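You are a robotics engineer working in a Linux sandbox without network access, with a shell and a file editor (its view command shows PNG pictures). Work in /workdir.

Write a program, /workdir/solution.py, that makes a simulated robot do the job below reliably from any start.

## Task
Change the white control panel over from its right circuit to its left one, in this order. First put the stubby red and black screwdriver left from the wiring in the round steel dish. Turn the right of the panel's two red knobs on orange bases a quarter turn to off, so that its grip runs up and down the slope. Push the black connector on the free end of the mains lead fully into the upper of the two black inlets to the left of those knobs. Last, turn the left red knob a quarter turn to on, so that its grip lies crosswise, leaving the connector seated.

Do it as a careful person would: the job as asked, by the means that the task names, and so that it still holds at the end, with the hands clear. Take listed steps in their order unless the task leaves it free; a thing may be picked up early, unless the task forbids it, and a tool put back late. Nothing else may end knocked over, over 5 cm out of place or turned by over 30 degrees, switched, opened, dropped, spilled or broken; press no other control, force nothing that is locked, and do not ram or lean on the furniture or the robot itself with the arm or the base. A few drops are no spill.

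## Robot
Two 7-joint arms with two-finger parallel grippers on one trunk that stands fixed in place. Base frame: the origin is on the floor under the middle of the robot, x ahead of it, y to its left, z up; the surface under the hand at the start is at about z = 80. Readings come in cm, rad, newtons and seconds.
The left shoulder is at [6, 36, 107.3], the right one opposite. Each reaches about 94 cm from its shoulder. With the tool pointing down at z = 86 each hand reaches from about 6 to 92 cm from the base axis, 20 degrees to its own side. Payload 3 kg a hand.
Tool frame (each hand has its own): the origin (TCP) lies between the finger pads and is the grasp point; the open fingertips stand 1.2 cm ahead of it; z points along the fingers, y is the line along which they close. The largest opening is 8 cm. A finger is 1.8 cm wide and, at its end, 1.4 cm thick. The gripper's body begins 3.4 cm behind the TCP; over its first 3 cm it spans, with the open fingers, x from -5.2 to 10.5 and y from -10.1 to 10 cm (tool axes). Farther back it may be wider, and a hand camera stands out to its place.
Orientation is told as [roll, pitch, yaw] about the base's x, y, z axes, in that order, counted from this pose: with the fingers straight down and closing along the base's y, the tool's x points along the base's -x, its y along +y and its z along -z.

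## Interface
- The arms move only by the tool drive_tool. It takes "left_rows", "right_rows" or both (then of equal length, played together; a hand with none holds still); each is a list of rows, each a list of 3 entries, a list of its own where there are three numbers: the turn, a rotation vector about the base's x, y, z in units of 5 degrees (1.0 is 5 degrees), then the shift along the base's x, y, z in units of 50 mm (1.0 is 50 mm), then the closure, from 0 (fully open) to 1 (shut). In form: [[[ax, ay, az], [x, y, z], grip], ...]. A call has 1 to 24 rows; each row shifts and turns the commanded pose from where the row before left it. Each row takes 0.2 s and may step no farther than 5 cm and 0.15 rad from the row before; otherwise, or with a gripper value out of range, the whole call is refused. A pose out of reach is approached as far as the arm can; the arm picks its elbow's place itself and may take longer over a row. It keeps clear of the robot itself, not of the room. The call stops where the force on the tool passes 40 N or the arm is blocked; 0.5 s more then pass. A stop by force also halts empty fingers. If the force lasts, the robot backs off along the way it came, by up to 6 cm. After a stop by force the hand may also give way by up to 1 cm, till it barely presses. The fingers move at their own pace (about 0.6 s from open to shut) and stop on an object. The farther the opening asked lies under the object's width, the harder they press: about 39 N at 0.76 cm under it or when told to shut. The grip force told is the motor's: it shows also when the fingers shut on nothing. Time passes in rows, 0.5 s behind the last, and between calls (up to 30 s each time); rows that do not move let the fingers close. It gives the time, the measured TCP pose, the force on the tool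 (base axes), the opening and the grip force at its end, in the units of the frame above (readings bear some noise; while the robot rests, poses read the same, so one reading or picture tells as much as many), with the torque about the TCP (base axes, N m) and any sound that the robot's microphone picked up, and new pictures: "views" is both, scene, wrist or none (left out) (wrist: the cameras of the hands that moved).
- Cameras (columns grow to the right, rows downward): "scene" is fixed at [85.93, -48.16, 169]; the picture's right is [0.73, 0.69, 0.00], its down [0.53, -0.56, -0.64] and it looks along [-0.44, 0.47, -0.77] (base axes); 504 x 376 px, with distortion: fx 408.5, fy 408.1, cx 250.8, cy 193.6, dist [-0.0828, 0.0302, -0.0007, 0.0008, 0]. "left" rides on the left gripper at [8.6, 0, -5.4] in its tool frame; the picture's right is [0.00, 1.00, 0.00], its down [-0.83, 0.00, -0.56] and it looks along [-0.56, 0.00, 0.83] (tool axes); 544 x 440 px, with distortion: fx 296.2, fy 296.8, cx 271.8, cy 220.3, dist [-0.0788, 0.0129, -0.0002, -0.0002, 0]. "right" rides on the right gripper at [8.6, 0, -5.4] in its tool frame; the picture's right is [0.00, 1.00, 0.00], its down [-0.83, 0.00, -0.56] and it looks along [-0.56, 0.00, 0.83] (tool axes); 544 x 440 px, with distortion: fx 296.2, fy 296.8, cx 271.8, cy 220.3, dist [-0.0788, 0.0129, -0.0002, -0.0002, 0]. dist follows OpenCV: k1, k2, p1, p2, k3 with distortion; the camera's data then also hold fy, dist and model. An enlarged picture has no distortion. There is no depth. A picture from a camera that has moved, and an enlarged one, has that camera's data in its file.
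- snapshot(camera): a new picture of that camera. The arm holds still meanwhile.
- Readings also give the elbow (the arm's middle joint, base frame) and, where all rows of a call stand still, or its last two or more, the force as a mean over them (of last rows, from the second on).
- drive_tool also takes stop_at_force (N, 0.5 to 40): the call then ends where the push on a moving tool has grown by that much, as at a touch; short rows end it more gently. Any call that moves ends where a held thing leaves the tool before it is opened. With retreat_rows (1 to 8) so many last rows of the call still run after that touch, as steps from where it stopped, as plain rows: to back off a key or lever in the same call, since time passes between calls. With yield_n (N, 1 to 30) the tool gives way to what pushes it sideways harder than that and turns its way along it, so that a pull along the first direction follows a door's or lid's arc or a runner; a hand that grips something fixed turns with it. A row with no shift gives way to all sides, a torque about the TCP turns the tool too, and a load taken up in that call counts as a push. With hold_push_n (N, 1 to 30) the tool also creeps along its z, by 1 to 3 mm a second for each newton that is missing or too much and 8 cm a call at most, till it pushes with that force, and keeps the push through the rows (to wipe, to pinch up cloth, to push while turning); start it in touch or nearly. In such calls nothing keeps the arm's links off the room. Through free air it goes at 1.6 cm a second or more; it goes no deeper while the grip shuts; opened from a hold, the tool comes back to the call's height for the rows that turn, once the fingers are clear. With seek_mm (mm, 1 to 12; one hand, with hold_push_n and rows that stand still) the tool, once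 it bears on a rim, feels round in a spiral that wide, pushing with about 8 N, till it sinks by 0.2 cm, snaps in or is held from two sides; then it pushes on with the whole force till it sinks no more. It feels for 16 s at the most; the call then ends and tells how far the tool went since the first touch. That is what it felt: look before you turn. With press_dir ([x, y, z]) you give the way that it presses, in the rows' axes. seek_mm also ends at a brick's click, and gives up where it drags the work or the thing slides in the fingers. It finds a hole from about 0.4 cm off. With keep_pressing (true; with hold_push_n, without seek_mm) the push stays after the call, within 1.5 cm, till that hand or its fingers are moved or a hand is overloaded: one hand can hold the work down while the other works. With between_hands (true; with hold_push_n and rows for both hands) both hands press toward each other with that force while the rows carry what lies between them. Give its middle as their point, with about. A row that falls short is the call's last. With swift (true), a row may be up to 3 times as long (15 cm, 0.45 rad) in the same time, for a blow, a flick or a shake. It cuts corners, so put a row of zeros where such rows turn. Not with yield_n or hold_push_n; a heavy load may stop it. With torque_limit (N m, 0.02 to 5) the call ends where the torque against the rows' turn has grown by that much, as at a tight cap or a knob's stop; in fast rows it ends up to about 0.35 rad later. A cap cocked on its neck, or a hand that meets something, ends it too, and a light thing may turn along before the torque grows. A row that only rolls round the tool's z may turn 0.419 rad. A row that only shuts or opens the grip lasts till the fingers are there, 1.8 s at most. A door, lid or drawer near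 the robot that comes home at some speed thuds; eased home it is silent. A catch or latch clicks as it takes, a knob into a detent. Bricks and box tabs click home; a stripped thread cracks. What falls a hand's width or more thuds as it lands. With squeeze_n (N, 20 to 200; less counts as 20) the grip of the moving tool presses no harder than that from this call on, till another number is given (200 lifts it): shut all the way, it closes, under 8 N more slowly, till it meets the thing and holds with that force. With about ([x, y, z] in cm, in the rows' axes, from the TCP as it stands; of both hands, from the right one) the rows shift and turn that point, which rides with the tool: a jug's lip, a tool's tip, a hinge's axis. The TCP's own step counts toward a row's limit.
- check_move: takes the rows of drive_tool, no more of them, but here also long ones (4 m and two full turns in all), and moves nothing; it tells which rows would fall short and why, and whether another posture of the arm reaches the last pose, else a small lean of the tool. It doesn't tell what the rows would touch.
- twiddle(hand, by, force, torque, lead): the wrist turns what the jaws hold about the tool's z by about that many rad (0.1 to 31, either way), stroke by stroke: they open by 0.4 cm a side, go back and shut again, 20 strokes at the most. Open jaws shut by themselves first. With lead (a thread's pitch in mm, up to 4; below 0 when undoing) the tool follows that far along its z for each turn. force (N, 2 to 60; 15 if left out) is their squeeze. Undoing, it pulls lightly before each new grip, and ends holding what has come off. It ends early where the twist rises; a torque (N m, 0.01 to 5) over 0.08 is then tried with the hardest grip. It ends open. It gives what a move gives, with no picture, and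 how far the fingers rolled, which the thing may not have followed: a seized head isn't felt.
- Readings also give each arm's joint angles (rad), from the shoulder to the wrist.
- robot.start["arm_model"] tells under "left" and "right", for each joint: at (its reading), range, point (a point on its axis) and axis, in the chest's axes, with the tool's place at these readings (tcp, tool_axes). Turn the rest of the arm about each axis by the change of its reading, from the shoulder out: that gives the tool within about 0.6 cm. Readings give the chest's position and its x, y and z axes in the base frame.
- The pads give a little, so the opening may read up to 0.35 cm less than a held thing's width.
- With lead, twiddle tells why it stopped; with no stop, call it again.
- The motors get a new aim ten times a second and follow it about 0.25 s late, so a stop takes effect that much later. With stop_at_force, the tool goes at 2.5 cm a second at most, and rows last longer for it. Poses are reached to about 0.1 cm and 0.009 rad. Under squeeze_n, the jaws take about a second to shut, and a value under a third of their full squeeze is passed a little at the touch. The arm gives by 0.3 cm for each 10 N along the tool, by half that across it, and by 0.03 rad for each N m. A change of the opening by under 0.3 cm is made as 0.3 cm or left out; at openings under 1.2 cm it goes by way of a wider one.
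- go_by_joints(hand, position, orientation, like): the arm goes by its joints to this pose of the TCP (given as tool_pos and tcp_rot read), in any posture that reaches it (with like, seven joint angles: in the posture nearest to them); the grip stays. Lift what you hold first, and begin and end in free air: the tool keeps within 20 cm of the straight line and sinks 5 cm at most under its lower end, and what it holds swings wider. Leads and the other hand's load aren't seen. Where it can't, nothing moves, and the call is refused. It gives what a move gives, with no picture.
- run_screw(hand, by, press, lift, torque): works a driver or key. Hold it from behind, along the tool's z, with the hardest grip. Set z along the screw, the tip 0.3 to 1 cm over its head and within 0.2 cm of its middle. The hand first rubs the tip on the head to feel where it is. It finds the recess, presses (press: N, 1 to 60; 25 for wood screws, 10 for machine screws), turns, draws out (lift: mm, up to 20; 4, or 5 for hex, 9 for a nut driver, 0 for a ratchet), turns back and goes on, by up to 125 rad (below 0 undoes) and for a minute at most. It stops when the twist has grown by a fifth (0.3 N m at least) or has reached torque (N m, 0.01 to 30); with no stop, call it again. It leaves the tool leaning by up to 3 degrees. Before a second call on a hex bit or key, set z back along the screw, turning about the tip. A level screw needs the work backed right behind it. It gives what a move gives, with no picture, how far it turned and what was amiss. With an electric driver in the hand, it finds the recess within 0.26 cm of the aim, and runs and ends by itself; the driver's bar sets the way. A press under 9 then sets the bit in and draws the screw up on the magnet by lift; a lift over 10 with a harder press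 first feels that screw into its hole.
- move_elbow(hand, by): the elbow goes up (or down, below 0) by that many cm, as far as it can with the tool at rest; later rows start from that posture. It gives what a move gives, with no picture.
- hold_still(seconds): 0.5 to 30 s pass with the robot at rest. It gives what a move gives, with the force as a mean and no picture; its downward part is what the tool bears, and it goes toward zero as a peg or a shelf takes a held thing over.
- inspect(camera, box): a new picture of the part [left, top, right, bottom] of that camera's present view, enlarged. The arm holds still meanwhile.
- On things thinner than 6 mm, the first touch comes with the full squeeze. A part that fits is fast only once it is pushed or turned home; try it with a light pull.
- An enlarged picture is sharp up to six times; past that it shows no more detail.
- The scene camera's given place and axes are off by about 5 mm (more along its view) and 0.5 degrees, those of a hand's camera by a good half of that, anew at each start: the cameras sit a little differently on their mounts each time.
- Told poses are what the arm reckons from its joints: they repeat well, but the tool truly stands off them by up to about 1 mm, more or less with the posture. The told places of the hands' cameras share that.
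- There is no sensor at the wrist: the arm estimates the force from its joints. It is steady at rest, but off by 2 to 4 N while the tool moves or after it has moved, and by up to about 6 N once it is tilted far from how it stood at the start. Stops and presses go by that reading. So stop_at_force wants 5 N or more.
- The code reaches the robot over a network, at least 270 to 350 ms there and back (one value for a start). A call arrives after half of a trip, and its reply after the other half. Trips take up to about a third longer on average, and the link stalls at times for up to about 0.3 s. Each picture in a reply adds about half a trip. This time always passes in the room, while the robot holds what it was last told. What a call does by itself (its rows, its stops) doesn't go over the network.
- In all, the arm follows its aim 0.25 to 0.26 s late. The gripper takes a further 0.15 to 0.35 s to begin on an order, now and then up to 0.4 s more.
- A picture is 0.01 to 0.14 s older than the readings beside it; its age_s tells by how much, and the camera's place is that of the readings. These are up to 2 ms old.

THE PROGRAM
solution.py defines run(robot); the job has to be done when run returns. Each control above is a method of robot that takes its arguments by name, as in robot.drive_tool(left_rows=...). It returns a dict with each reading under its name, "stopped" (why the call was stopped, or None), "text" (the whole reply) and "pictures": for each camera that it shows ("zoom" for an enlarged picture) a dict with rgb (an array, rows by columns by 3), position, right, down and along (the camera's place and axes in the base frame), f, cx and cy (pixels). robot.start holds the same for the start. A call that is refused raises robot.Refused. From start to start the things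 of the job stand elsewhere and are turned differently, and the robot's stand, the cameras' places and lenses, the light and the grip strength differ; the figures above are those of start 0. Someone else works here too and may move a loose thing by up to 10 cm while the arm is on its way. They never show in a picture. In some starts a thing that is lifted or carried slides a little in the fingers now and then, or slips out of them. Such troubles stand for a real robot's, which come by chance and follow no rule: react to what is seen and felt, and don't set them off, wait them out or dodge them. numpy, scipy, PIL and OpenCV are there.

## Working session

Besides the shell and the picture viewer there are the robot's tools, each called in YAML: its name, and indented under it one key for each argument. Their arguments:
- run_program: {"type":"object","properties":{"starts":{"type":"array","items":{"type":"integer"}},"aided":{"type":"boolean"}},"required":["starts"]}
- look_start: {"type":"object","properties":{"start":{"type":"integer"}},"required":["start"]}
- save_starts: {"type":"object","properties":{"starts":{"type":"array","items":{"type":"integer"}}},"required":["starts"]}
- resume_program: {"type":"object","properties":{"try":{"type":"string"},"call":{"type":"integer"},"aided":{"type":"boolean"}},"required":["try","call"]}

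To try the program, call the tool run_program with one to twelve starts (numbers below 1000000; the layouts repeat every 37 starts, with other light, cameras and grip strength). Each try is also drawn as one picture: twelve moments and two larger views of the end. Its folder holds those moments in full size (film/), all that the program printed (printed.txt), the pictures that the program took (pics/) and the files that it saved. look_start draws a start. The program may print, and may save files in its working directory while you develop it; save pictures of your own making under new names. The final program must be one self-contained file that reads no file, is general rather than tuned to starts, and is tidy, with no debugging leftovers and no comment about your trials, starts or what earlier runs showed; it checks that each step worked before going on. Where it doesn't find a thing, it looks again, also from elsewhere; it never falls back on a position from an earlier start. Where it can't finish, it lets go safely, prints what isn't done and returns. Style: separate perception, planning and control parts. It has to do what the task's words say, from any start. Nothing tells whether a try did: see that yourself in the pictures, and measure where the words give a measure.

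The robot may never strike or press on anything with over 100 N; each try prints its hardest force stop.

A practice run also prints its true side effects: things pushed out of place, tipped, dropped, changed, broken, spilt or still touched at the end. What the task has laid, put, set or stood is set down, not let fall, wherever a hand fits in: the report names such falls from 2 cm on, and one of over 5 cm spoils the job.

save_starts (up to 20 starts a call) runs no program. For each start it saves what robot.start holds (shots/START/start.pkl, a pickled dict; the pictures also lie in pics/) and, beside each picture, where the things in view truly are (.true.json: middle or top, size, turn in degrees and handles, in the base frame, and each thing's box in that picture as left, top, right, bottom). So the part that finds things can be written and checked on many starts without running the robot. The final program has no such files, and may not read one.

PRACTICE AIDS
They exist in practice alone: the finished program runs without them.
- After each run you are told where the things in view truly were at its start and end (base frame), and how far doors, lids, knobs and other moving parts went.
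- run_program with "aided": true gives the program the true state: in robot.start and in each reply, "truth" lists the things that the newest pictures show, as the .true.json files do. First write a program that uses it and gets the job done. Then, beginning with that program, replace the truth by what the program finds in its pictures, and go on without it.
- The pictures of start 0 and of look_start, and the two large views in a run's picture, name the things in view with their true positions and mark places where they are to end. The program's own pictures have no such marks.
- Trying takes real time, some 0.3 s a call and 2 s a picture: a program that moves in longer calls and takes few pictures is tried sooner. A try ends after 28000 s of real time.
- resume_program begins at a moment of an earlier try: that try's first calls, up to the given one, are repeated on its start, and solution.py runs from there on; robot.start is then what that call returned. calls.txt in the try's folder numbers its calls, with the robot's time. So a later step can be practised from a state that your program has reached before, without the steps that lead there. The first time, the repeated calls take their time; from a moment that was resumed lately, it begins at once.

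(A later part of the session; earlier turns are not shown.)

```bash
cd /workdir && ls -la . src dev && cat src/a_geometry.py src/b_models.py
```

```text
.:
total 48
drwxr-xr-x  9 agent agent 4096 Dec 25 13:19 .
drwxr-xr-x 22 root  root  4096 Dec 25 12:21 ..
drwxr-xr-x  2 agent agent 4096 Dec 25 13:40 dev
drwxr-xr-x  2 agent agent 4096 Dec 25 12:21 pics
drwxr-xr-x 17 agent agent 4096 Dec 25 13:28 runs
drwxr-xr-x 39 agent agent 4096 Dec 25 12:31 shots
-rw-r--r--  1 agent agent 7102 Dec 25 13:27 solution.py
drwxr-xr-x  2 agent agent 4096 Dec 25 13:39 src
drwxr-xr-x  3 agent agent 4096 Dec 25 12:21 start0
-rw-r--r--  1 agent agent  925 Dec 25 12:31 summ.py
drwxr-xr-x  2 agent agent 4096 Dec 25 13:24 viz

dev:
total 120
drwxr-xr-x 2 agent agent 4096 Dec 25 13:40 .
drwxr-xr-x 9 agent agent 4096 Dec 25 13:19 ..
-rw-r--r-- 1 agent agent 2660 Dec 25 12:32 base.py
-rw-r--r-- 1 agent agent 2792 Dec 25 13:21 common.py
-rw-r--r-- 1 agent agent 1525 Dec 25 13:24 confit.py
-rw-r--r-- 1 agent agent 1040 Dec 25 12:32 e1.py
-rw-r--r-- 1 agent agent 1210 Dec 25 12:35 e2.py
-rw-r--r-- 1 agent agent  970 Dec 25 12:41 e3.py
-rw-r--r-- 1 agent agent 1687 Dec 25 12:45 e4.py
-rw-r--r-- 1 agent agent 1213 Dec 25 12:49 e5.py
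-rw-r--r-- 1 agent agent 2045 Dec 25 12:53 e6.py
-rw-r--r-- 1 agent agent 1422 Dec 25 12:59 e7.py
-rw-r--r-- 1 agent agent 1070 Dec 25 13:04 e8.py
-rw-r--r-- 1 agent agent 1290 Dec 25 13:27 e9.py
-rw-r--r-- 1 agent agent 1804 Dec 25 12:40 kin.py
-rw-r--r-- 1 agent agent 5812 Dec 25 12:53 lib.py
-rw-r--r-- 1 agent agent 1460 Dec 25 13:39 load.py
-rw-r--r-- 1 agent agent  355 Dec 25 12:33 mont.py
-rw-r--r-- 1 agent agent 1691 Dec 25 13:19 padfit.py
-rw-r--r-- 1 agent agent 1538 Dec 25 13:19 padfit2.py
-rw-r--r-- 1 agent agent 1620 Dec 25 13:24 panelfit.py
-rw-r--r-- 1 agent agent 1411 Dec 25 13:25 panelfit2.py
-rw-r--r-- 1 agent agent 1678 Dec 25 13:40 panelfit3.py
-rw-r--r-- 1 agent agent 1415 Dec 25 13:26 rect.py
-rw-r--r-- 1 agent agent 1531 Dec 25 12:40 t1.py
-rw-r--r-- 1 agent agent 1280 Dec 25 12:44 t2.py
-rw-r--r-- 1 agent agent 1170 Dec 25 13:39 t3.py
-rw-r--r-- 1 agent agent 1125 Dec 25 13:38 t4.py
-rw-r--r-- 1 agent agent  955 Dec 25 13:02 v1.py

src:
total 36
drwxr-xr-x 2 agent agent  4096 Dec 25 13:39 .
drwxr-xr-x 9 agent agent  4096 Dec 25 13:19 ..
-rw-r--r-- 1 agent agent  4018 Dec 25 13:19 a_geometry.py
-rw-r--r-- 1 agent agent  5020 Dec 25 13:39 b_models.py
-rw-r--r-- 1 agent agent 11509 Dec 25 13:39 c_vision.py
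-rw-r--r-- 1 agent agent  4031 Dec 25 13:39 d_finders.py
"""Changes the control panel over from its right circuit to its left one.

Lengths are in cm and angles in degrees, joint angles excepted. A pose is a 4 x 4 matrix, in the base frame
unless it is said otherwise. The parts are: geometry, models, perception, planning, control and the job.
"""
import itertools
from collections import namedtuple
from functools import cached_property

import cv2
import numpy as np
from scipy.ndimage import gaussian_filter1d, map_coordinates
from scipy.spatial.transform import Rotation

HANDS = ("left", "right")
SIDE = {"left": 1, "right": -1}
OTHER = {"left": "right", "right": "left"}


class Setback(Exception):
    """A step did not come off; it may be tried again."""


# ---------------------------------------------------------------------------------------------------------------
# Geometry
# ---------------------------------------------------------------------------------------------------------------

X, Y, Z = np.eye(3)


def unit(vector):
    vector = np.asarray(vector, float)
    return vector / np.linalg.norm(vector, axis=-1, keepdims=True)


def make_pose(position, axes=np.eye(3)):
    """The pose, or the stack of poses, with this origin and these axes as columns."""
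    position, axes = np.asarray(position, float), np.asarray(axes, float)
    pose = np.zeros(np.broadcast_shapes(position.shape[:-1], axes.shape[:-2]) + (4, 4))
    pose[..., :3, :3], pose[..., :3, 3], pose[..., 3, 3] = axes, position, 1.0
    return pose


def shift(x=0.0, y=0.0, z=0.0):
    return make_pose(np.stack(np.broadcast_arrays(x, y, z), axis=-1))


def turn(axis, degrees):
    vectors = np.multiply.outer(np.radians(degrees), axis)
    return make_pose(np.zeros(3), Rotation.from_rotvec(vectors).as_matrix())


def nudge(steps):
    """The pose, or poses, of a shift (first three numbers) and a rotation vector in degrees (last three)."""
    steps = np.asarray(steps, float)
    return make_pose(steps[..., :3], Rotation.from_rotvec(steps[..., 3:], degrees=True).as_matrix())


def facing(position, z, y):
    """The pose whose z axis is z and whose y axis is as near to y as that allows."""
    z = unit(z)
    x = unit(np.cross(y, z))
    return make_pose(position, np.column_stack([x, np.cross(z, x), z]))


def origin(pose):
    return pose[..., :3, 3]


def inverse(pose):
    return np.linalg.inv(pose)


def apply(pose, points):
    """Points (M x 3) moved by one pose (M x 3) or by a stack of poses (... x M x 3)."""
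    return np.asarray(points) @ np.swapaxes(pose[..., :3, :3], -1, -2) + pose[..., None, :3, 3]


def rotation_between(start, end):
    """The rotation vector (rad, base axes) that takes the axes of start to those of end."""
    change = end[..., :3, :3] @ np.swapaxes(start[..., :3, :3], -1, -2)
    return Rotation.from_matrix(change.reshape(-1, 3, 3)).as_rotvec().reshape(change.shape[:-1])


def gap(first, second):
    """The distance and the angle between two poses."""
    return (np.linalg.norm(origin(first) - origin(second), axis=-1),
            np.degrees(np.linalg.norm(rotation_between(first, second), axis=-1)))


def blend(start, end, share):
    """The pose that share of the way along the straight move from start to end."""
    axes = Rotation.from_rotvec(share * rotation_between(start, end)).as_matrix() @ start[..., :3, :3]
    return make_pose(origin(start) + share * (origin(end) - origin(start)), axes)


def grid(*values):
    return np.array(list(itertools.product(*values)), float)


def circle(radius, count=32):
    angles = np.linspace(0, 2 * np.pi, count, endpoint=False)
    return radius * np.column_stack([np.cos(angles), np.sin(angles)])


def prism(section, *stations):
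    """The corners of a section in y and z, repeated at each of the given x."""
    return np.array([(x, y, z) for x in stations for y, z in section], float)


def cone(*stations):
    """The corners of a solid of revolution about x, from pairs of x and radius."""
    return np.vstack([prism(circle(radius, 16), x) for x, radius in stations])

# ---------------------------------------------------------------------------------------------------------------
# Models. A model maps a tone to the convex solids (given by their corners) that show it. Marks are groups of
# points at which a tone is expected; they serve for the first, rough search.
# ---------------------------------------------------------------------------------------------------------------

TABLE = 80.0
FULL_OPENING = 8.0
CAMERA = facing((8.6, 0, -5.4), z=(-0.563, 0, 0.8264), y=(-0.8264, 0, -0.563))


def mirrored(*corners):
    """A section that is symmetric about both of its axes, from its corners in one quadrant."""
    return np.array([(a * y, b * z) for y, z in corners for a in (1, -1) for b in (1, -1)])


def both_fingers(solids, opening):
    """Solids of one finger, with y counted from its pad's face, placed on both sides of the tool frame."""
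    return [(corners + (0, opening / 2, 0)) * (1, side, 1) for corners in solids for side in (1, -1)]


def pad_model(opening):
    """The black finger pads as the hand's own camera sees them, in that camera's frame."""
    profile = ((0.9, -0.6), (0.9, 0.87), (0.44, 1.2))
    near_side = np.array([(x, y, z) for x, z in profile for y in (0, 0.9)])
    face = np.array([(sign * x, 0, z) for x, z in profile for sign in (1, -1)])
    heel = grid((-0.9, 0.9), (0, 0.83), (-0.6,))
    return {"dark": [apply(inverse(CAMERA), solid) for solid in both_fingers([near_side, face, heel], opening)]}


def finger_solids(opening):
    tip = grid((-0.9, 0.9), (0, 1.45), (-0.6, 1.1))
    shank = np.vstack([grid((-0.9, 0.9), (0.8, 1.5), (-0.6,)), grid((-1.1, 1.1), (1.0, 3.0), (-3.7, -2.4))])
    return both_fingers([tip, shank], opening)


HAND_SOLIDS = [grid((-2.1, 2.1), (-10.1, 10.1), (-10.7, -3.7)), grid((-5.2, -2), (-1.6, 1.6), (-8.4, -4.8)),
               grid((2, 11), (-1.3, 1.3), (-9.4, -5.1)), grid((-4.4, 4.4), (-4.4, 4.4), (-25, -10.7))]

# The panel's frame is level, with x away from the operator and its origin in the mouth of the upper inlet.
# The frames on its face have x into the panel, y to the left and z up the slope.
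FACE = turn(Y, 46)
MOUTH_HEIGHT = TABLE + 20.35
KNOBS = {"left": FACE @ shift(0, -9.37, -1.77), "right": FACE @ shift(0, -17.63, -1.77)}
KNOB_OFF, KNOB_ON = 0.0, 90.0
BAR_TOP = -3.3
SEAT = FACE @ shift(-1.65)
FLANGE = mirrored((2.49, 0.31), (1.38, 1.21))
KNOB_BASE = mirrored((3.24, 3.09), (3.09, 3.24))
PANEL = {
    "dark": [apply(FACE @ shift(z=z), prism(FLANGE, 0, 0.2)) for z in (0, -4)],
    "warm": [apply(knob, solid) for knob in KNOBS.values()
             for solid in (prism(KNOB_BASE, -0.4, -1.09), prism(circle(3.2), -1.09, -2.82))],
    "red": [apply(knob, prism(circle(2.92), -2.95)) for knob in KNOBS.values()],
    "cold": [apply(FACE, prism(grid((4.75, 11.73), (-12.68, -5.71)), 0.2))],
}
PANEL_MARKS = [*(("red", apply(knob, prism(circle(1.6, 6), -2.95))) for knob in KNOBS.values()),
               *(("orange", apply(knob, prism(mirrored((2.8, 2.8)), -1.09))) for knob in KNOBS.values()),
               ("black", apply(FACE, prism(grid((-1, 1), (0, -4)), 0))),
               ("pale", apply(FACE, prism(grid((4, 6), (-2, 0)), 0.2)))]

# The screwdriver's x runs toward its tip.
SCREWDRIVER_HEIGHT = TABLE + 1.65
HANDLE = shift(-2.7)
SCREWDRIVER = {"vivid": [cone((-4.7, 0.5), (-4.45, 1.2), (-3.9, 1.72), (-2.0, 1.68), (-0.6, 1.22)),
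                         cone((-0.6, 1.22), (0.1, 1.35), (0.5, 1.0))],
               "dark": [cone((3.2, 0.26), (4.3, 0.26), (4.65, 0.08))]}
SCREWDRIVER_MARKS = [("red", grid((0,), (-0.5, 0, 0.5), (1.2,))),
                     ("black", grid((-3.3, -2.4, -1.5), (-0.7, 0, 0.7), (1.5,))),
                     ("black", np.vstack([grid((-2.4,), (0,), (1.5,)), grid((3.4, 4.1), (0,), (0,))])),
                     ("not black", np.vstack([grid((-3.5, -2, -0.5), (-3, 3), (0,)), grid((3,), (-1.2, 1.2), (0,))]))]

# The dish's origin is on the table under its middle.
DISH_RADIUS, DISH_DEPTH = 7.45, 4.2
RIM = np.column_stack([circle(DISH_RADIUS, 48), np.full(48, DISH_DEPTH)])
DISH = {"dark": [np.vstack([RIM, np.column_stack([circle(6.6, 48), np.zeros(48)])])]}

# The connector's x runs toward its nose and its z toward the nose's chamfered side; its origin is in its body.
BODY_WIDTH, BODY_HEIGHT, NOSE_HEIGHT, NOSE_TIP = 2.74, 1.95, 1.5, 3.25
CONNECTOR = {"dark": [
    np.vstack([prism(mirrored((1.37, 0.82), (1.22, 0.97)), -1.27, 1.4), prism(mirrored((1.22, 0.82)), -1.42, 1.55)]),
    prism([(side * y, z) for side in (1, -1) for y, z in ((1.14, -0.75), (1.14, 0.37), (0.76, 0.75))], 1.55, NOSE_TIP),
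    cone((-1.42, 0.77), (-3.25, 0.48))]}
CONNECTOR_MARKS = [("black", grid((-1, 0, 1), (-0.7, 0, 0.7), (0,))),
                   ("black", grid((2, 2.7), (-0.5, 0.5), (0,))),
                   ("black", grid((-2, -2.7, -3.4), (0,), (0,))),
                   ("not black", np.vstack([grid((-1, 1, 3), (-2.6, 2.6), (0,)), grid((-3.4,), (-1.5, 1.5), (0,)),
                                            grid((4.6,), (-1, 1), (0,))]))]
```

```bash
cd /workdir && cat src/c_vision.py src/d_finders.py
```

```text
# ---------------------------------------------------------------------------------------------------------------
# Perception: pictures and model fitting
# ---------------------------------------------------------------------------------------------------------------

Outline = namedtuple("Outline", "points normals tones")
Fit = namedtuple("Fit", "pose support edges")


def ramp(values, low, high):
    return np.clip((values - low) / (high - low), 0.0, 1.0)


class View:
    """A picture, the pose of its camera (x right, y down, z along) and the solids that may hide things in it."""

    def __init__(self, picture, camera, obstacles=()):
        self.rgb = np.asarray(picture["rgb"], np.float32)
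        self.shape = self.rgb.shape[:2]
        self.camera, self.obstacles = camera, obstacles
        self.focal = np.array([picture["f"], picture.get("fy", picture["f"])])
        self.centre = np.array([picture["cx"], picture["cy"]])
        self.distortion = np.array(picture.get("dist", np.zeros(5)), float)

    def project(self, points):
        """The pixels of base-frame points; those outside the lens's field land far off the picture."""
        local = (points - origin(self.camera)) @ self.camera[:3, :3]
        x, y = np.moveaxis(np.clip(local[..., :2] / np.maximum(local[..., 2:], 1e-3), -20, 20), -1, 0)
        k1, k2, p1, p2, k3 = self.distortion
        r2 = np.minimum(x * x + y * y, 2.5)
        radial = 1 + r2 * (k1 + r2 * (k2 + r2 * k3))
        bent = np.stack([x * radial + 2 * p1 * x * y + p2 * (r2 + 2 * x * x),
                         y * radial + 2 * p2 * x * y + p1 * (r2 + 2 * y * y)], axis=-1)
        return bent * self.focal + self.centre

    def on_level(self, pixels, height):
        """Where the rays through these pixels meet a level plane; rays that miss it are left out."""
        flat = ((np.asarray(pixels, float) - self.centre) / self.focal).reshape(-1, 1, 2)
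        flat = cv2.undistortPoints(flat, np.eye(3), self.distortion).reshape(-1, 2)
        rays = np.column_stack([flat, np.ones(len(flat))]) @ self.camera[:3, :3].T
        rays = rays[rays[:, 2] < -0.1]
        return origin(self.camera) + rays * (height - self.camera[2, 3]) / rays[:, 2:]

    def pixels_per_cm(self, point):
        return self.focal[0] / np.linalg.norm(point - origin(self.camera))

    def cover(self, solids):
        """The mask of convex solids, each given by its corners in the base frame."""
        mask = np.zeros(self.shape, np.uint8)
        for corners in solids:
            ahead = corners[(corners - origin(self.camera)) @ self.camera[:3, 2] > 0.5]
            if len(ahead) >= 3:
                cv2.fillConvexPoly(mask, cv2.convexHull(np.round(self.project(ahead)).astype(np.int32)), 1)
        return mask

    @cached_property
    def clear(self):
        """The mask of what no obstacle hides."""
        return 1 - cv2.dilate(self.cover(self.obstacles), np.ones((5, 5), np.uint8))

    @cached_property
    def tones(self):
        """Maps of how dark and how coloured each pixel is, free of the camera's exposure and colour cast."""
        rgb = cv2.GaussianBlur(self.rgb, (0, 0), 0.7)
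        samples = rgb[::3, ::3].reshape(-1, 3)
        weakest = samples.min(axis=1)
        rgb = rgb / (np.median(samples[weakest >= np.percentile(weakest, 70)], axis=0) + 1.0)
        red, green, blue = np.moveaxis(rgb, -1, 0)
        redness = (red - green) / (red + green + 0.1)
        yellowness = ramp((green - blue) / (green + blue + 0.1), 0.15, 0.35)
        warmth = (red - blue) / (red + blue + 0.1)
        black = (1 - ramp(rgb.max(axis=-1), 0.4, 0.62)) * self.clear
        return {"dark": 1 - rgb.max(axis=-1),
                "vivid": 1 - rgb.min(axis=-1),
                "warm": warmth,
                "cold": -2 * warmth * ramp(blue, 0.4, 0.7),
                "red": ramp(redness, 0.12, 0.3) * (1 - yellowness),
                "orange": ramp(warmth, 0.25, 0.45) * yellowness,
                "pale": ramp(rgb.min(axis=-1), 0.35, 0.55),
                "black": black,
                "not black": 1 - black}

    def read(self, image, pixels):
        """The image's values at the nearest pixels; zero off the picture."""
        columns, rows = np.moveaxis(np.round(pixels).astype(int), -1, 0)
        inside = (columns >= 0) & (columns < self.shape[1]) & (rows >= 0) & (rows < self.shape[0])
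        return image[np.where(inside, rows, 0), np.where(inside, columns, 0)] * inside

    def outline(self, model, pose, spacing=4.0):
        """The visible outline of a model: points in the model's frame, outward picture normals and tones."""
        points, normals, tones = [], [], []
        for tone, solids in model.items():
            union = self.cover([apply(pose, corners) for corners in solids])
            for corners in solids:
                pixels = self.project(apply(pose, corners))
                ring = cv2.convexHull(pixels.astype(np.float32), returnPoints=False).ravel()
                ring = np.append(ring, ring[0])
                sides = np.diff(pixels[ring], axis=0)
                way = np.append(0, np.cumsum(np.linalg.norm(sides, axis=1)))
                stops = np.arange(spacing / 2, min(way[-1], 4000), spacing)
                along = unit(sides[np.searchsorted(way, stops) - 1])
                rim = np.column_stack([np.interp(stops, way, values) for values in corners[ring].T])
                outward = along[:, ::-1] * (1, -1)
                beyond = self.project(apply(pose, rim)) + 2.5 * outward
                seen = (self.read(self.clear, beyond) > 0) & (self.read(union, beyond) == 0)
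                points.append(rim[seen])
                normals.append(outward[seen])
                tones += [tone] * seen.sum()
        return Outline(np.vstack(points), np.vstack(normals), np.array(tones))

    def edges(self, outline, pixels, reach):
        """How far out along each normal the outline's tone falls off, and how sharply it does."""
        offsets = np.arange(-reach - 3, reach + 3.1, 0.5)
        probes = pixels[:, None] + offsets[:, None] * outline.normals[:, None]
        profiles = np.zeros(probes.shape[:2])
        for tone in set(outline.tones):
            rows = outline.tones == tone
            profiles[rows] = map_coordinates(self.tones[tone], probes[rows].T[::-1], order=1, mode="nearest").T
        falls = -gaussian_filter1d(profiles, 2.0, axis=1, order=1) * 2 * self.read(self.clear, probes)
        peaks = (falls[:, 1:-1] >= falls[:, :-2]) & (falls[:, 1:-1] > falls[:, 2:])
        nearness = np.exp(-0.5 * (offsets[1:-1] / reach) ** 2) * (np.abs(offsets[1:-1]) <= reach)
        merit = falls[:, 1:-1] * peaks * nearness
        best, rows = merit.argmax(axis=1) + 1, np.arange(len(pixels))
        before, peak, after = (falls[rows, best + step] for step in (-1, 0, 1))
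        fraction = np.clip(0.5 * (before - after) / np.minimum(before - 2 * peak + after, -1e-9), -1, 1)
        return offsets[best] + 0.5 * fraction, peak * (merit.max(axis=1) > 0)


def fit_outline(views, model, pose, spread, reach):
    """Moves a model until its outline lies on the edges in the views.

    spread tells how far the pose may be off along and about each of the model's axes; edges are sought within
    reach (cm) at first. The support is the share of the visible outline that ends up on an edge.
    """
    spread, steps, start = np.asarray(spread, float), np.zeros(6), pose
    support = edges = 0
    for narrowing in (1.0, 1.0, 0.7, 0.5, 0.35, 0.25, 0.15, 0.1):
        slopes, misses, weights, hits = [np.diag(1 / spread)], [-steps / spread], [np.ones(6)], [[]]
        for view in views:
            outline = view.outline(model, pose)
            if not len(outline.points):
                continue
            scale = view.pixels_per_cm(apply(pose, outline.points).mean(axis=0))
            window = np.ceil(np.clip(reach * narrowing * scale, 3, 40))
            pixels = view.project(apply(pose, outline.points))
            offsets, sharpness = view.edges(outline, pixels, window)
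            moved = view.project(apply(start @ nudge(steps + 0.01 * np.eye(6)), outline.points))
            noise = max(0.7, 0.03 * scale)
            slopes.append(np.einsum("kmi,mi->mk", moved - pixels, outline.normals) / 0.01 / noise)
            misses.append(offsets / noise)
            weights.append(0.2 * ramp(sharpness, 0.01, 0.05) / (1 + (offsets / max(noise, window / 3)) ** 2) ** 2)
            hits.append((sharpness > 0.015) & (np.abs(offsets) < 2 * noise))
        slope, miss, weight, hit = (np.concatenate(part) for part in (slopes, misses, weights, hits))
        steps = steps + np.linalg.solve(slope.T * weight @ slope, slope.T * weight @ miss)
        pose, support, edges = start @ nudge(steps), hit.sum() / max(len(hit), 1), len(hit)
    return Fit(pose, support, edges)


def contrast(view, model, pose, poses, band):
    """How far the tones just inside the outline exceed those just outside it (1 at most), at each of the poses.

    The outline is the one seen at pose, so the poses should be turned much like it.
    """
    outline = view.outline(model, pose, spacing=6.0)
    if not len(outline.points):
        return np.zeros(len(poses))
    pixels = view.project(apply(poses, outline.points))
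    step = band * view.pixels_per_cm(apply(pose, outline.points).mean(axis=0)) * outline.normals
    total = np.zeros(len(poses))
    for tone in set(outline.tones):
        rows = outline.tones == tone
        inner, outer = pixels[:, rows] - step[rows], pixels[:, rows] + step[rows]
        excess = view.read(view.tones[tone], inner) - view.read(view.tones[tone], outer)
        total += (np.clip(excess / 0.3, -1, 1) * view.read(view.clear, inner) * view.read(view.clear, outer)).sum(axis=1)
    return total / len(outline.points)


def leaders(poses, scores, count):
    """The best few poses that differ clearly from each other."""
    poses, chosen = poses[np.argsort(-scores)[:3000]], []
    while len(poses) and len(chosen) < count:
        chosen.append(poses[0])
        distance, angle = gap(poses, poses[0])
        poses = poses[(distance > 2) | (angle > 15)]
    return chosen


def scan(view, marks, height, headings, least, region):
    """The likeliest level poses of a thing at that height; its first mark tells where to try it."""
    tone, points = marks[0]
    anchor = points.mean(axis=0)
    rows, columns = np.nonzero(view.tones[tone] > 0.6)
    if not len(rows):
        return []
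    spots = view.on_level(np.column_stack([columns, rows]), height + anchor[2])
    spots = np.unique(np.round(spots[region(spots), :2] / 0.5), axis=0) * 0.5
    spots = shift(*spots.T, height + anchor[2])
    around = view.project(apply(spots, np.column_stack([circle(4.5, 12), np.zeros(12)])))
    spots = spots[(view.read(view.tones[tone], around) > 0.6).mean(axis=1) < 0.4]
    poses = (spots[:, None] @ turn(Z, headings) @ shift(*-anchor)).reshape(-1, 4, 4)
    scores = np.ones(len(poses))
    for tone, points in marks:
        scores = scores * view.read(view.tones[tone], view.project(apply(poses, points))).mean(axis=1)
        poses, scores = poses[scores > least], scores[scores > least]
    return leaders(poses, scores, 8)


def best_fit(fits, least_support, least_edges=15):
    """The pose of the best supported fit, or None where none is good enough."""
    fits = [fit for fit in fits if fit.support >= least_support and fit.edges >= least_edges]
    return max(fits, key=lambda fit: fit.support).pose if fits else None


# ---------------------------------------------------------------------------------------------------------------
# Perception: the things of the job. Each function returns None where it does not see its thing.
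# ---------------------------------------------------------------------------------------------------------------

ALL_HEADINGS = np.arange(0, 360, 10)


def within(pose, radius):
    """A region: tells which points lie no farther than that from the pose, seen from above."""
    return lambda points: np.linalg.norm(points[:, :2] - origin(pose)[:2], axis=1) < radius


def before(panel):
    """The region of the table between the robot and the panel."""
    return lambda points: (points[:, 0] > 15) & (apply(inverse(panel), points)[:, 0] < -12)


def find_mount(pictures):
    """The true pose of a hand's camera in the tool frame, from the pads of the fully open fingers."""
    views, model, level = [View(picture, np.eye(4)) for picture in pictures], pad_model(FULL_OPENING), np.eye(4)
    offsets = np.arange(-0.8, 0.81, 0.1)
    guesses = make_pose(grid(offsets, offsets, offsets[::2]))
    guess = guesses[sum(contrast(view, model, level, guesses, 0.12) for view in views).argmax()]
    pads = best_fit([fit_outline(views, model, guess, [0.3] * 6, 0.2)], 0.55)
    return None if pads is None else CAMERA @ inverse(pads)


def find_panel(view):
    guesses = scan(view, PANEL_MARKS, MOUTH_HEIGHT, np.arange(-45, 46, 5), 0.05, within(shift(60, 0), 70))[:3]
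    return best_fit([fit_outline([view], PANEL, guess, (1, 1, 0.3, 0.05, 0.05, 4), 1.0) for guess in guesses], 0.6, 60)


def refine_panel(view, panel, doubt, turn_doubt):
    spread = (doubt, doubt, doubt, 0.05, 0.05, turn_doubt)
    return best_fit([fit_outline([view], PANEL, panel, spread, doubt)], 0.6, 60)


def knob_angle(view, knob):
    """How far a knob's grip is turned clockwise from running up the slope, by the run of its edges."""
    steps = np.arange(-2.2, 2.21, 0.05)
    y, z = np.meshgrid(steps, steps, indexing="ij")
    pixels = view.project(apply(knob, np.stack([np.full(y.shape, BAR_TOP), y, z], axis=-1)))
    inside = (np.hypot(y, z) < 1.5) & (view.read(view.clear, pixels) > 0)
    patch = cv2.GaussianBlur(cv2.remap(view.rgb, pixels.astype(np.float32), None, cv2.INTER_LINEAR), (0, 0), 1.5)
    across, along = np.gradient(np.sqrt(patch.sum(axis=-1)))
    doubled = ((across + 1j * along)[inside]) ** 2
    if inside.sum() < 1500 or abs(doubled.sum()) < 0.6 * np.abs(doubled).sum():
        return None
    return (np.degrees(np.angle(doubled.sum())) / 2 + 45) % 180 - 45


def find_screwdriver(view, region):
    guesses = scan(view, SCREWDRIVER_MARKS, SCREWDRIVER_HEIGHT, ALL_HEADINGS, 0.1, region)
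    spread = (0.5, 0.5, 0.1, 0.1, 1, 10)
    return best_fit([fit_outline([view], SCREWDRIVER, guess, spread, 0.8) for guess in guesses], 0.65)


def find_dish(view, region):
    middle = view.on_level([view.centre], TABLE)
    if not len(middle):
        return None
    span = np.arange(-70, 71) * (view.camera[2, 3] - TABLE) / 80
    spots = middle[0] + grid(span, span, (0,))
    poses = make_pose(spots[region(spots)])
    scores = contrast(view, {"dark": [RIM]}, make_pose(middle[0]), poses, 0.6)
    guesses = leaders(poses[scores > 0.25], scores[scores > 0.25], 4)
    return best_fit([fit_outline([view], DISH, guess, (1, 1, 0.1, 0.1, 0.1, 0.1), 0.8) for guess in guesses], 0.55, 50)


def lying_ways(level):
    """The four poses in which the connector can lie at a level pose's place and heading."""
    x, y = level[:2, 3]
    return [shift(x, y, TABLE + (BODY_WIDTH if roll % 180 else BODY_HEIGHT) / 2) @ make_pose((0, 0, 0), level[:3, :3])
            @ turn(X, roll) for roll in (0, 90, 180, 270)]


def find_connector(view, region):
    """The connector's place and heading on the table, as a level pose."""
    guesses = scan(view, CONNECTOR_MARKS, TABLE + 1.1, ALL_HEADINGS, 0.5, region)
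    return best_fit([fit_outline([view], CONNECTOR, guess, (0.5, 0.5, 0.2, 1, 1, 8), 0.6) for guess in guesses], 0.65)
```

```bash
cd /workdir && cat dev/lib.py dev/load.py dev/t3.py
```

```text
import numpy as np, cv2, pickle
from scipy.spatial.transform import Rotation as Rot
R0=np.diag([-1.,1.,-1.])
CAM_P=np.array([8.6,0,-5.4]); 
_a=np.array([-0.563,0,0.8264]); _r=np.array([0,1.,0]); _d=np.cross(_a,_r)
CAM_R=np.column_stack([_r,_d,_a])
def unit(v):
    v=np.asarray(v,float); return v/np.linalg.norm(v)
def frame(z,y):
    z=unit(z); y=np.asarray(y,float); y=unit(y-z*(y@z)); return np.column_stack([np.cross(y,z),y,z])
def cam_pose(target,along,right,dist):
    a=unit(along); r=np.asarray(right,float); r=unit(r-a*(r@a)); C=np.column_stack([r,np.cross(a,r),a])
    R=C@CAM_R.T
    return np.asarray(target)-a*dist-R@CAM_P,R
class Bot:
    def __init__(s,robot):
        s.r=robot; s.last=robot.start; s.grip={'left':0.,'right':0.}; s.n=0
        for h in s.grip:
            if s.last[h+'_width']<7.5: s.grip[h]=1.0
    def pose(s,h):
        return np.array(s.last[h+'_tool_pos']),Rot.from_euler('xyz',s.last[h+'_tcp_rot']).as_matrix()@R0
    def rows(s,h,p,R,step=4.,turn=.13,grip=None):
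        p0,Ra=s.pose(h); g=s.grip[h] if grip is None else grip
        d=np.asarray(p)-p0; w=Rot.from_matrix(R@Ra.T).as_rotvec()
        n=max(1,int(np.ceil(max(np.linalg.norm(d)/step,np.linalg.norm(w)/turn))))
        return [[list(np.degrees(w)/5/n),list(d/5/n),g]]*n
    def drive(s,h,rows,**k):
        s.last=s.r.drive_tool(**{h+'_rows':rows},**k); s.grip[h]=rows[-1][2]
        if s.last['stopped']: print('STOP',s.last['stopped'])
        return s.last
    def move(s,h,p,R=None,step=4.,turn=.13,grip=None,**k):
        if R is None: R=s.pose(h)[1]
        rows=s.rows(h,p,R,step,turn,grip)
        for i in range(0,len(rows),24):
            s.drive(h,rows[i:i+24],**k)
            if s.last['stopped']: break
        q,Q=s.pose(h)
        print(h,'at',q,'err',np.round(q-p,2),round(np.linalg.norm(Rot.from_matrix(R@Q.T).as_rotvec()),3),'F',s.last[h+'_ft_force'],'J',s.last[h+'_joint angles'])
    def setgrip(s,h,g,**k):
        s.drive(h,[[[0,0,0],[0,0,0],g]]*2,**k); print('grip',s.last[h+'_width'],s.last[h+'_grasp_force'])
    def save(s,name,pic):
        cv2.imwrite(name+'.png',pic['rgb'][...,::-1]); pickle.dump((pic,{k:v for k,v in s.last.items() if k!='pictures'}),open(name+'.pkl','wb'))
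    def snap(s,cam,name):
        r=s.r.snapshot(camera=cam); s.save(name,r['pictures'][cam]); return r['pictures'][cam]
    def zoom(s,cam,box,name):
        r=s.r.inspect(camera=cam,box=[int(b) for b in box]); s.save(name,r['pictures']['zoom']); return r['pictures']['zoom']
    def truth(s):
        return {t['name']:t for t in s.r.start['truth']['things']} if isinstance(s.r.start['truth'],dict) else {t['name']:t for t in s.r.start['truth']}
def skew(v): return np.array([[0,-v[2],v[1]],[v[2],0,-v[0]],[-v[1],v[0],0]])
def rotvec_of(R):
    return cv2.Rodrigues(np.ascontiguousarray(R))[0].ravel()
def rot(axis,deg):
    return cv2.Rodrigues(unit(axis)*np.radians(deg))[0]
class Arm:
    def __init__(s,start,hand):
        m=start['arm_model'][hand]
        C=np.array(start['chest axes']).T; o=np.array(start['chest position'])
        s.q0=np.array(m['at']); s.lo,s.hi=np.array(m['range']).T
        s.pt=np.array(m['point'])@C.T+o; s.ax=np.array([unit(C@a) for a in m['axis']])
        s.tcp=C@m['tcp']+o; U,_,V=np.linalg.svd(C@np.array(m['tool_axes']).T); s.R=U@V
        s.K=[skew(a) for a in s.ax]; s.K2=[k@k for k in s.K]
    def fk(s,q):
        R=np.eye(3); t=np.zeros(3); P=np.empty((7,3)); A=np.empty((7,3)); d=q-s.q0
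        for i in range(7):
            P[i]=R@s.pt[i]+t; A[i]=R@s.ax[i]
            R=R@(np.eye(3)+np.sin(d[i])*s.K[i]+(1-np.cos(d[i]))*s.K2[i]); t=P[i]-R@s.pt[i]
        return R@s.tcp+t,R@s.R,P,A
    def ik(s,p,R,q,iters=60,margin=0.05,center=0.0):
        q=np.array(q,float); lo=s.lo+margin; hi=s.hi-margin
        for k in range(iters):
            p1,R1,P,A=s.fk(q); e=np.r_[(p-p1)/30,rotvec_of(R@R1.T)]; err=np.linalg.norm(e)
            if err<2e-3 and (center==0 or k>iters//2): break
            J=np.vstack([np.cross(A,p1-P).T/30,A.T])
            if err>0.4: e*=0.4/err
            u=(2*q-lo-hi)/(hi-lo); g=-center*u**5 if k<iters//2 else np.zeros(7)
            w=np.ones(7)
            for _ in range(2):
                Jw=J*w; pinv=Jw.T@np.linalg.inv(Jw@Jw.T+2e-3*np.eye(6))
                dq=w*(pinv@(e-Jw@g)+g)
                blocked=((q<=lo)&(dq<0))|((q>=hi)&(dq>0))
                if not blocked.any(): break
                w[blocked]=0
            q=np.clip(q+dq,lo,hi)
        return q,err
def rpy(R): return [float(v) for v in Rot.from_matrix(R@R0).as_euler('xyz')]
def gojoint(b,arm,h,p,R,seed=None):
    q,e=arm.ik(np.array(p,float),R,np.array(b.last[h+'_joint angles']) if seed is None else seed,center=0.3)
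    print('ik',np.round(q,2),round(e,4))
    b.last=b.r.go_by_joints(hand=h,position=[float(v) for v in p],orientation=rpy(R),like=[float(v) for v in q])
    print(h,'joints',b.last[h+'_tool_pos'],b.last[h+'_joint angles'],b.last['stopped'],b.last['clock'])
def grip_pose(c,C,at,th,cam):
    # C columns: axis, side, top. cam=+1: camera on top/nose side
    t=np.radians(th); z=np.sin(t)*C[:,0]-np.cos(t)*C[:,2]; x=cam*(np.cos(t)*C[:,0]+np.sin(t)*C[:,2])
    return c+C@np.array(at),np.column_stack([x,np.cross(z,x),z])
def side_grip(c,C,at,th,side):
    t=np.radians(th); z=np.sin(t)*C[:,0]-side*np.cos(t)*C[:,1]; x=-np.cos(t)*C[:,0]-side*np.sin(t)*C[:,1]
    return c+C@np.array(at),np.column_stack([x,np.cross(z,x),z])
def tnow(b,name):
    t=b.last.get('truth'); t=t['things'] if isinstance(t,dict) else t
    for x in t or []:
        if x['name']==name: return {k:v for k,v in x.items() if k in('centre','yaw','tilt','now')}
def brief(b,h):
    t=b.last['text'].split('\n')
    print(' | '.join(l for l in t if not any(k in l for k in ('chest','elbow','joint')) and not l.startswith('left' if h=='right' else 'right')))
import pickle,json,glob,sys,time
for _f in sorted(glob.glob('/workdir/src/[a-y]_*.py')): exec(open(_f).read())
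np.set_printoptions(suppress=True,linewidth=170,precision=2)
def draw(view,model,pose,k=1,im=None,col=(0,255,0)):
    if im is None: im=cv2.resize(view.rgb[...,::-1].astype(np.uint8),None,fx=k,fy=k,interpolation=cv2.INTER_CUBIC)
    if pose is not None:
        o=view.outline(model,pose,2.0)
        for p in view.project(apply(pose,o.points)): cv2.circle(im,(int((p[0]+.5)*k),int((p[1]+.5)*k)),0 if k<1.5 else 1,col,-1)
    return im
def tile(ims,cols,name='viz/m.png'):
    h=max(i.shape[0] for i in ims); w=max(i.shape[1] for i in ims)
    out=np.zeros((h*((len(ims)+cols-1)//cols),w*cols,3),np.uint8)
    for k,i in enumerate(ims): out[k//cols*h:k//cols*h+i.shape[0],k%cols*w:k%cols*w+i.shape[1]]=i
    cv2.imwrite(name,out)
def mkview(p,st,mounts):
    h=min(HANDS,key=lambda h:np.linalg.norm(np.array(st[h+'_tool_pos'])-p['position']))
    A=np.column_stack([p['right'],p['down'],p['along']])
    if np.linalg.norm(np.array(st[h+'_tool_pos'])-p['position'])>12: return View(p,make_pose(p['position'],A))
    T=make_pose(st[h+'_tool_pos'],A@CAMERA[:3,:3].T)
    return View(p,T@mounts[h],[apply(T,c) for c in finger_solids(st[h+'_width'])])
def heading(P): return np.degrees(np.arctan2(P[1,0],P[0,0]))
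_bf=best_fit; LOG=[]
def best_fit(fits,*a):
    LOG.append(sorted([round(float(f.support),2) for f in fits])[::-1][:2]); return _bf(fits,*a)
exec(open('dev/load.py').read())
for s in (0,4,8,13,16,22):
    T=pickle.load(open(f'runs/010_start{s}/truth.pkl','rb')); st=pickle.load(open(f'shots/{s}/start.pkl','rb'))
    L=lambda n:pickle.load(open(f'runs/010_start{s}/{n}.pkl','rb'))
    mounts={h:find_mount([st['pictures'][h],L('survey_'+h)[0]]) for h in HANDS}
    for n in ('survey_left','survey_right','survey_scene','sd','dish','panel0','panel1'):
        v=mkview(*L(n),mounts); line=f'{s} {n:13}'; t0=time.time()
        for name,f,key in (('sd',find_screwdriver,'stubby screwdriver'),('dish',find_dish,'steel parts dish'),('con',find_connector,'mains lead connector')):
            P=f(v,before(make_pose(T["upper power inlet"]["centre"])))
            if P is not None: line+=f' | {name} {origin(P)[:2]-T[key]["centre"][:2]} '+(f'{(heading(P)-(T[key]["yaw"] if name=="sd" else 90)+180)%360-180:.0f}' if name!='dish' else '')
        P=find_panel(v)
        if P is not None:
            line+=f' | panel {origin(P@FACE@shift(1.05))-T["upper power inlet"]["centre"]} {heading(P):.1f} {np.array([knob_angle(v,P@k) or np.nan for k in KNOBS.values()])}'
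        print(line,'%.1fs'%(time.time()-t0),LOG[-4:])
```

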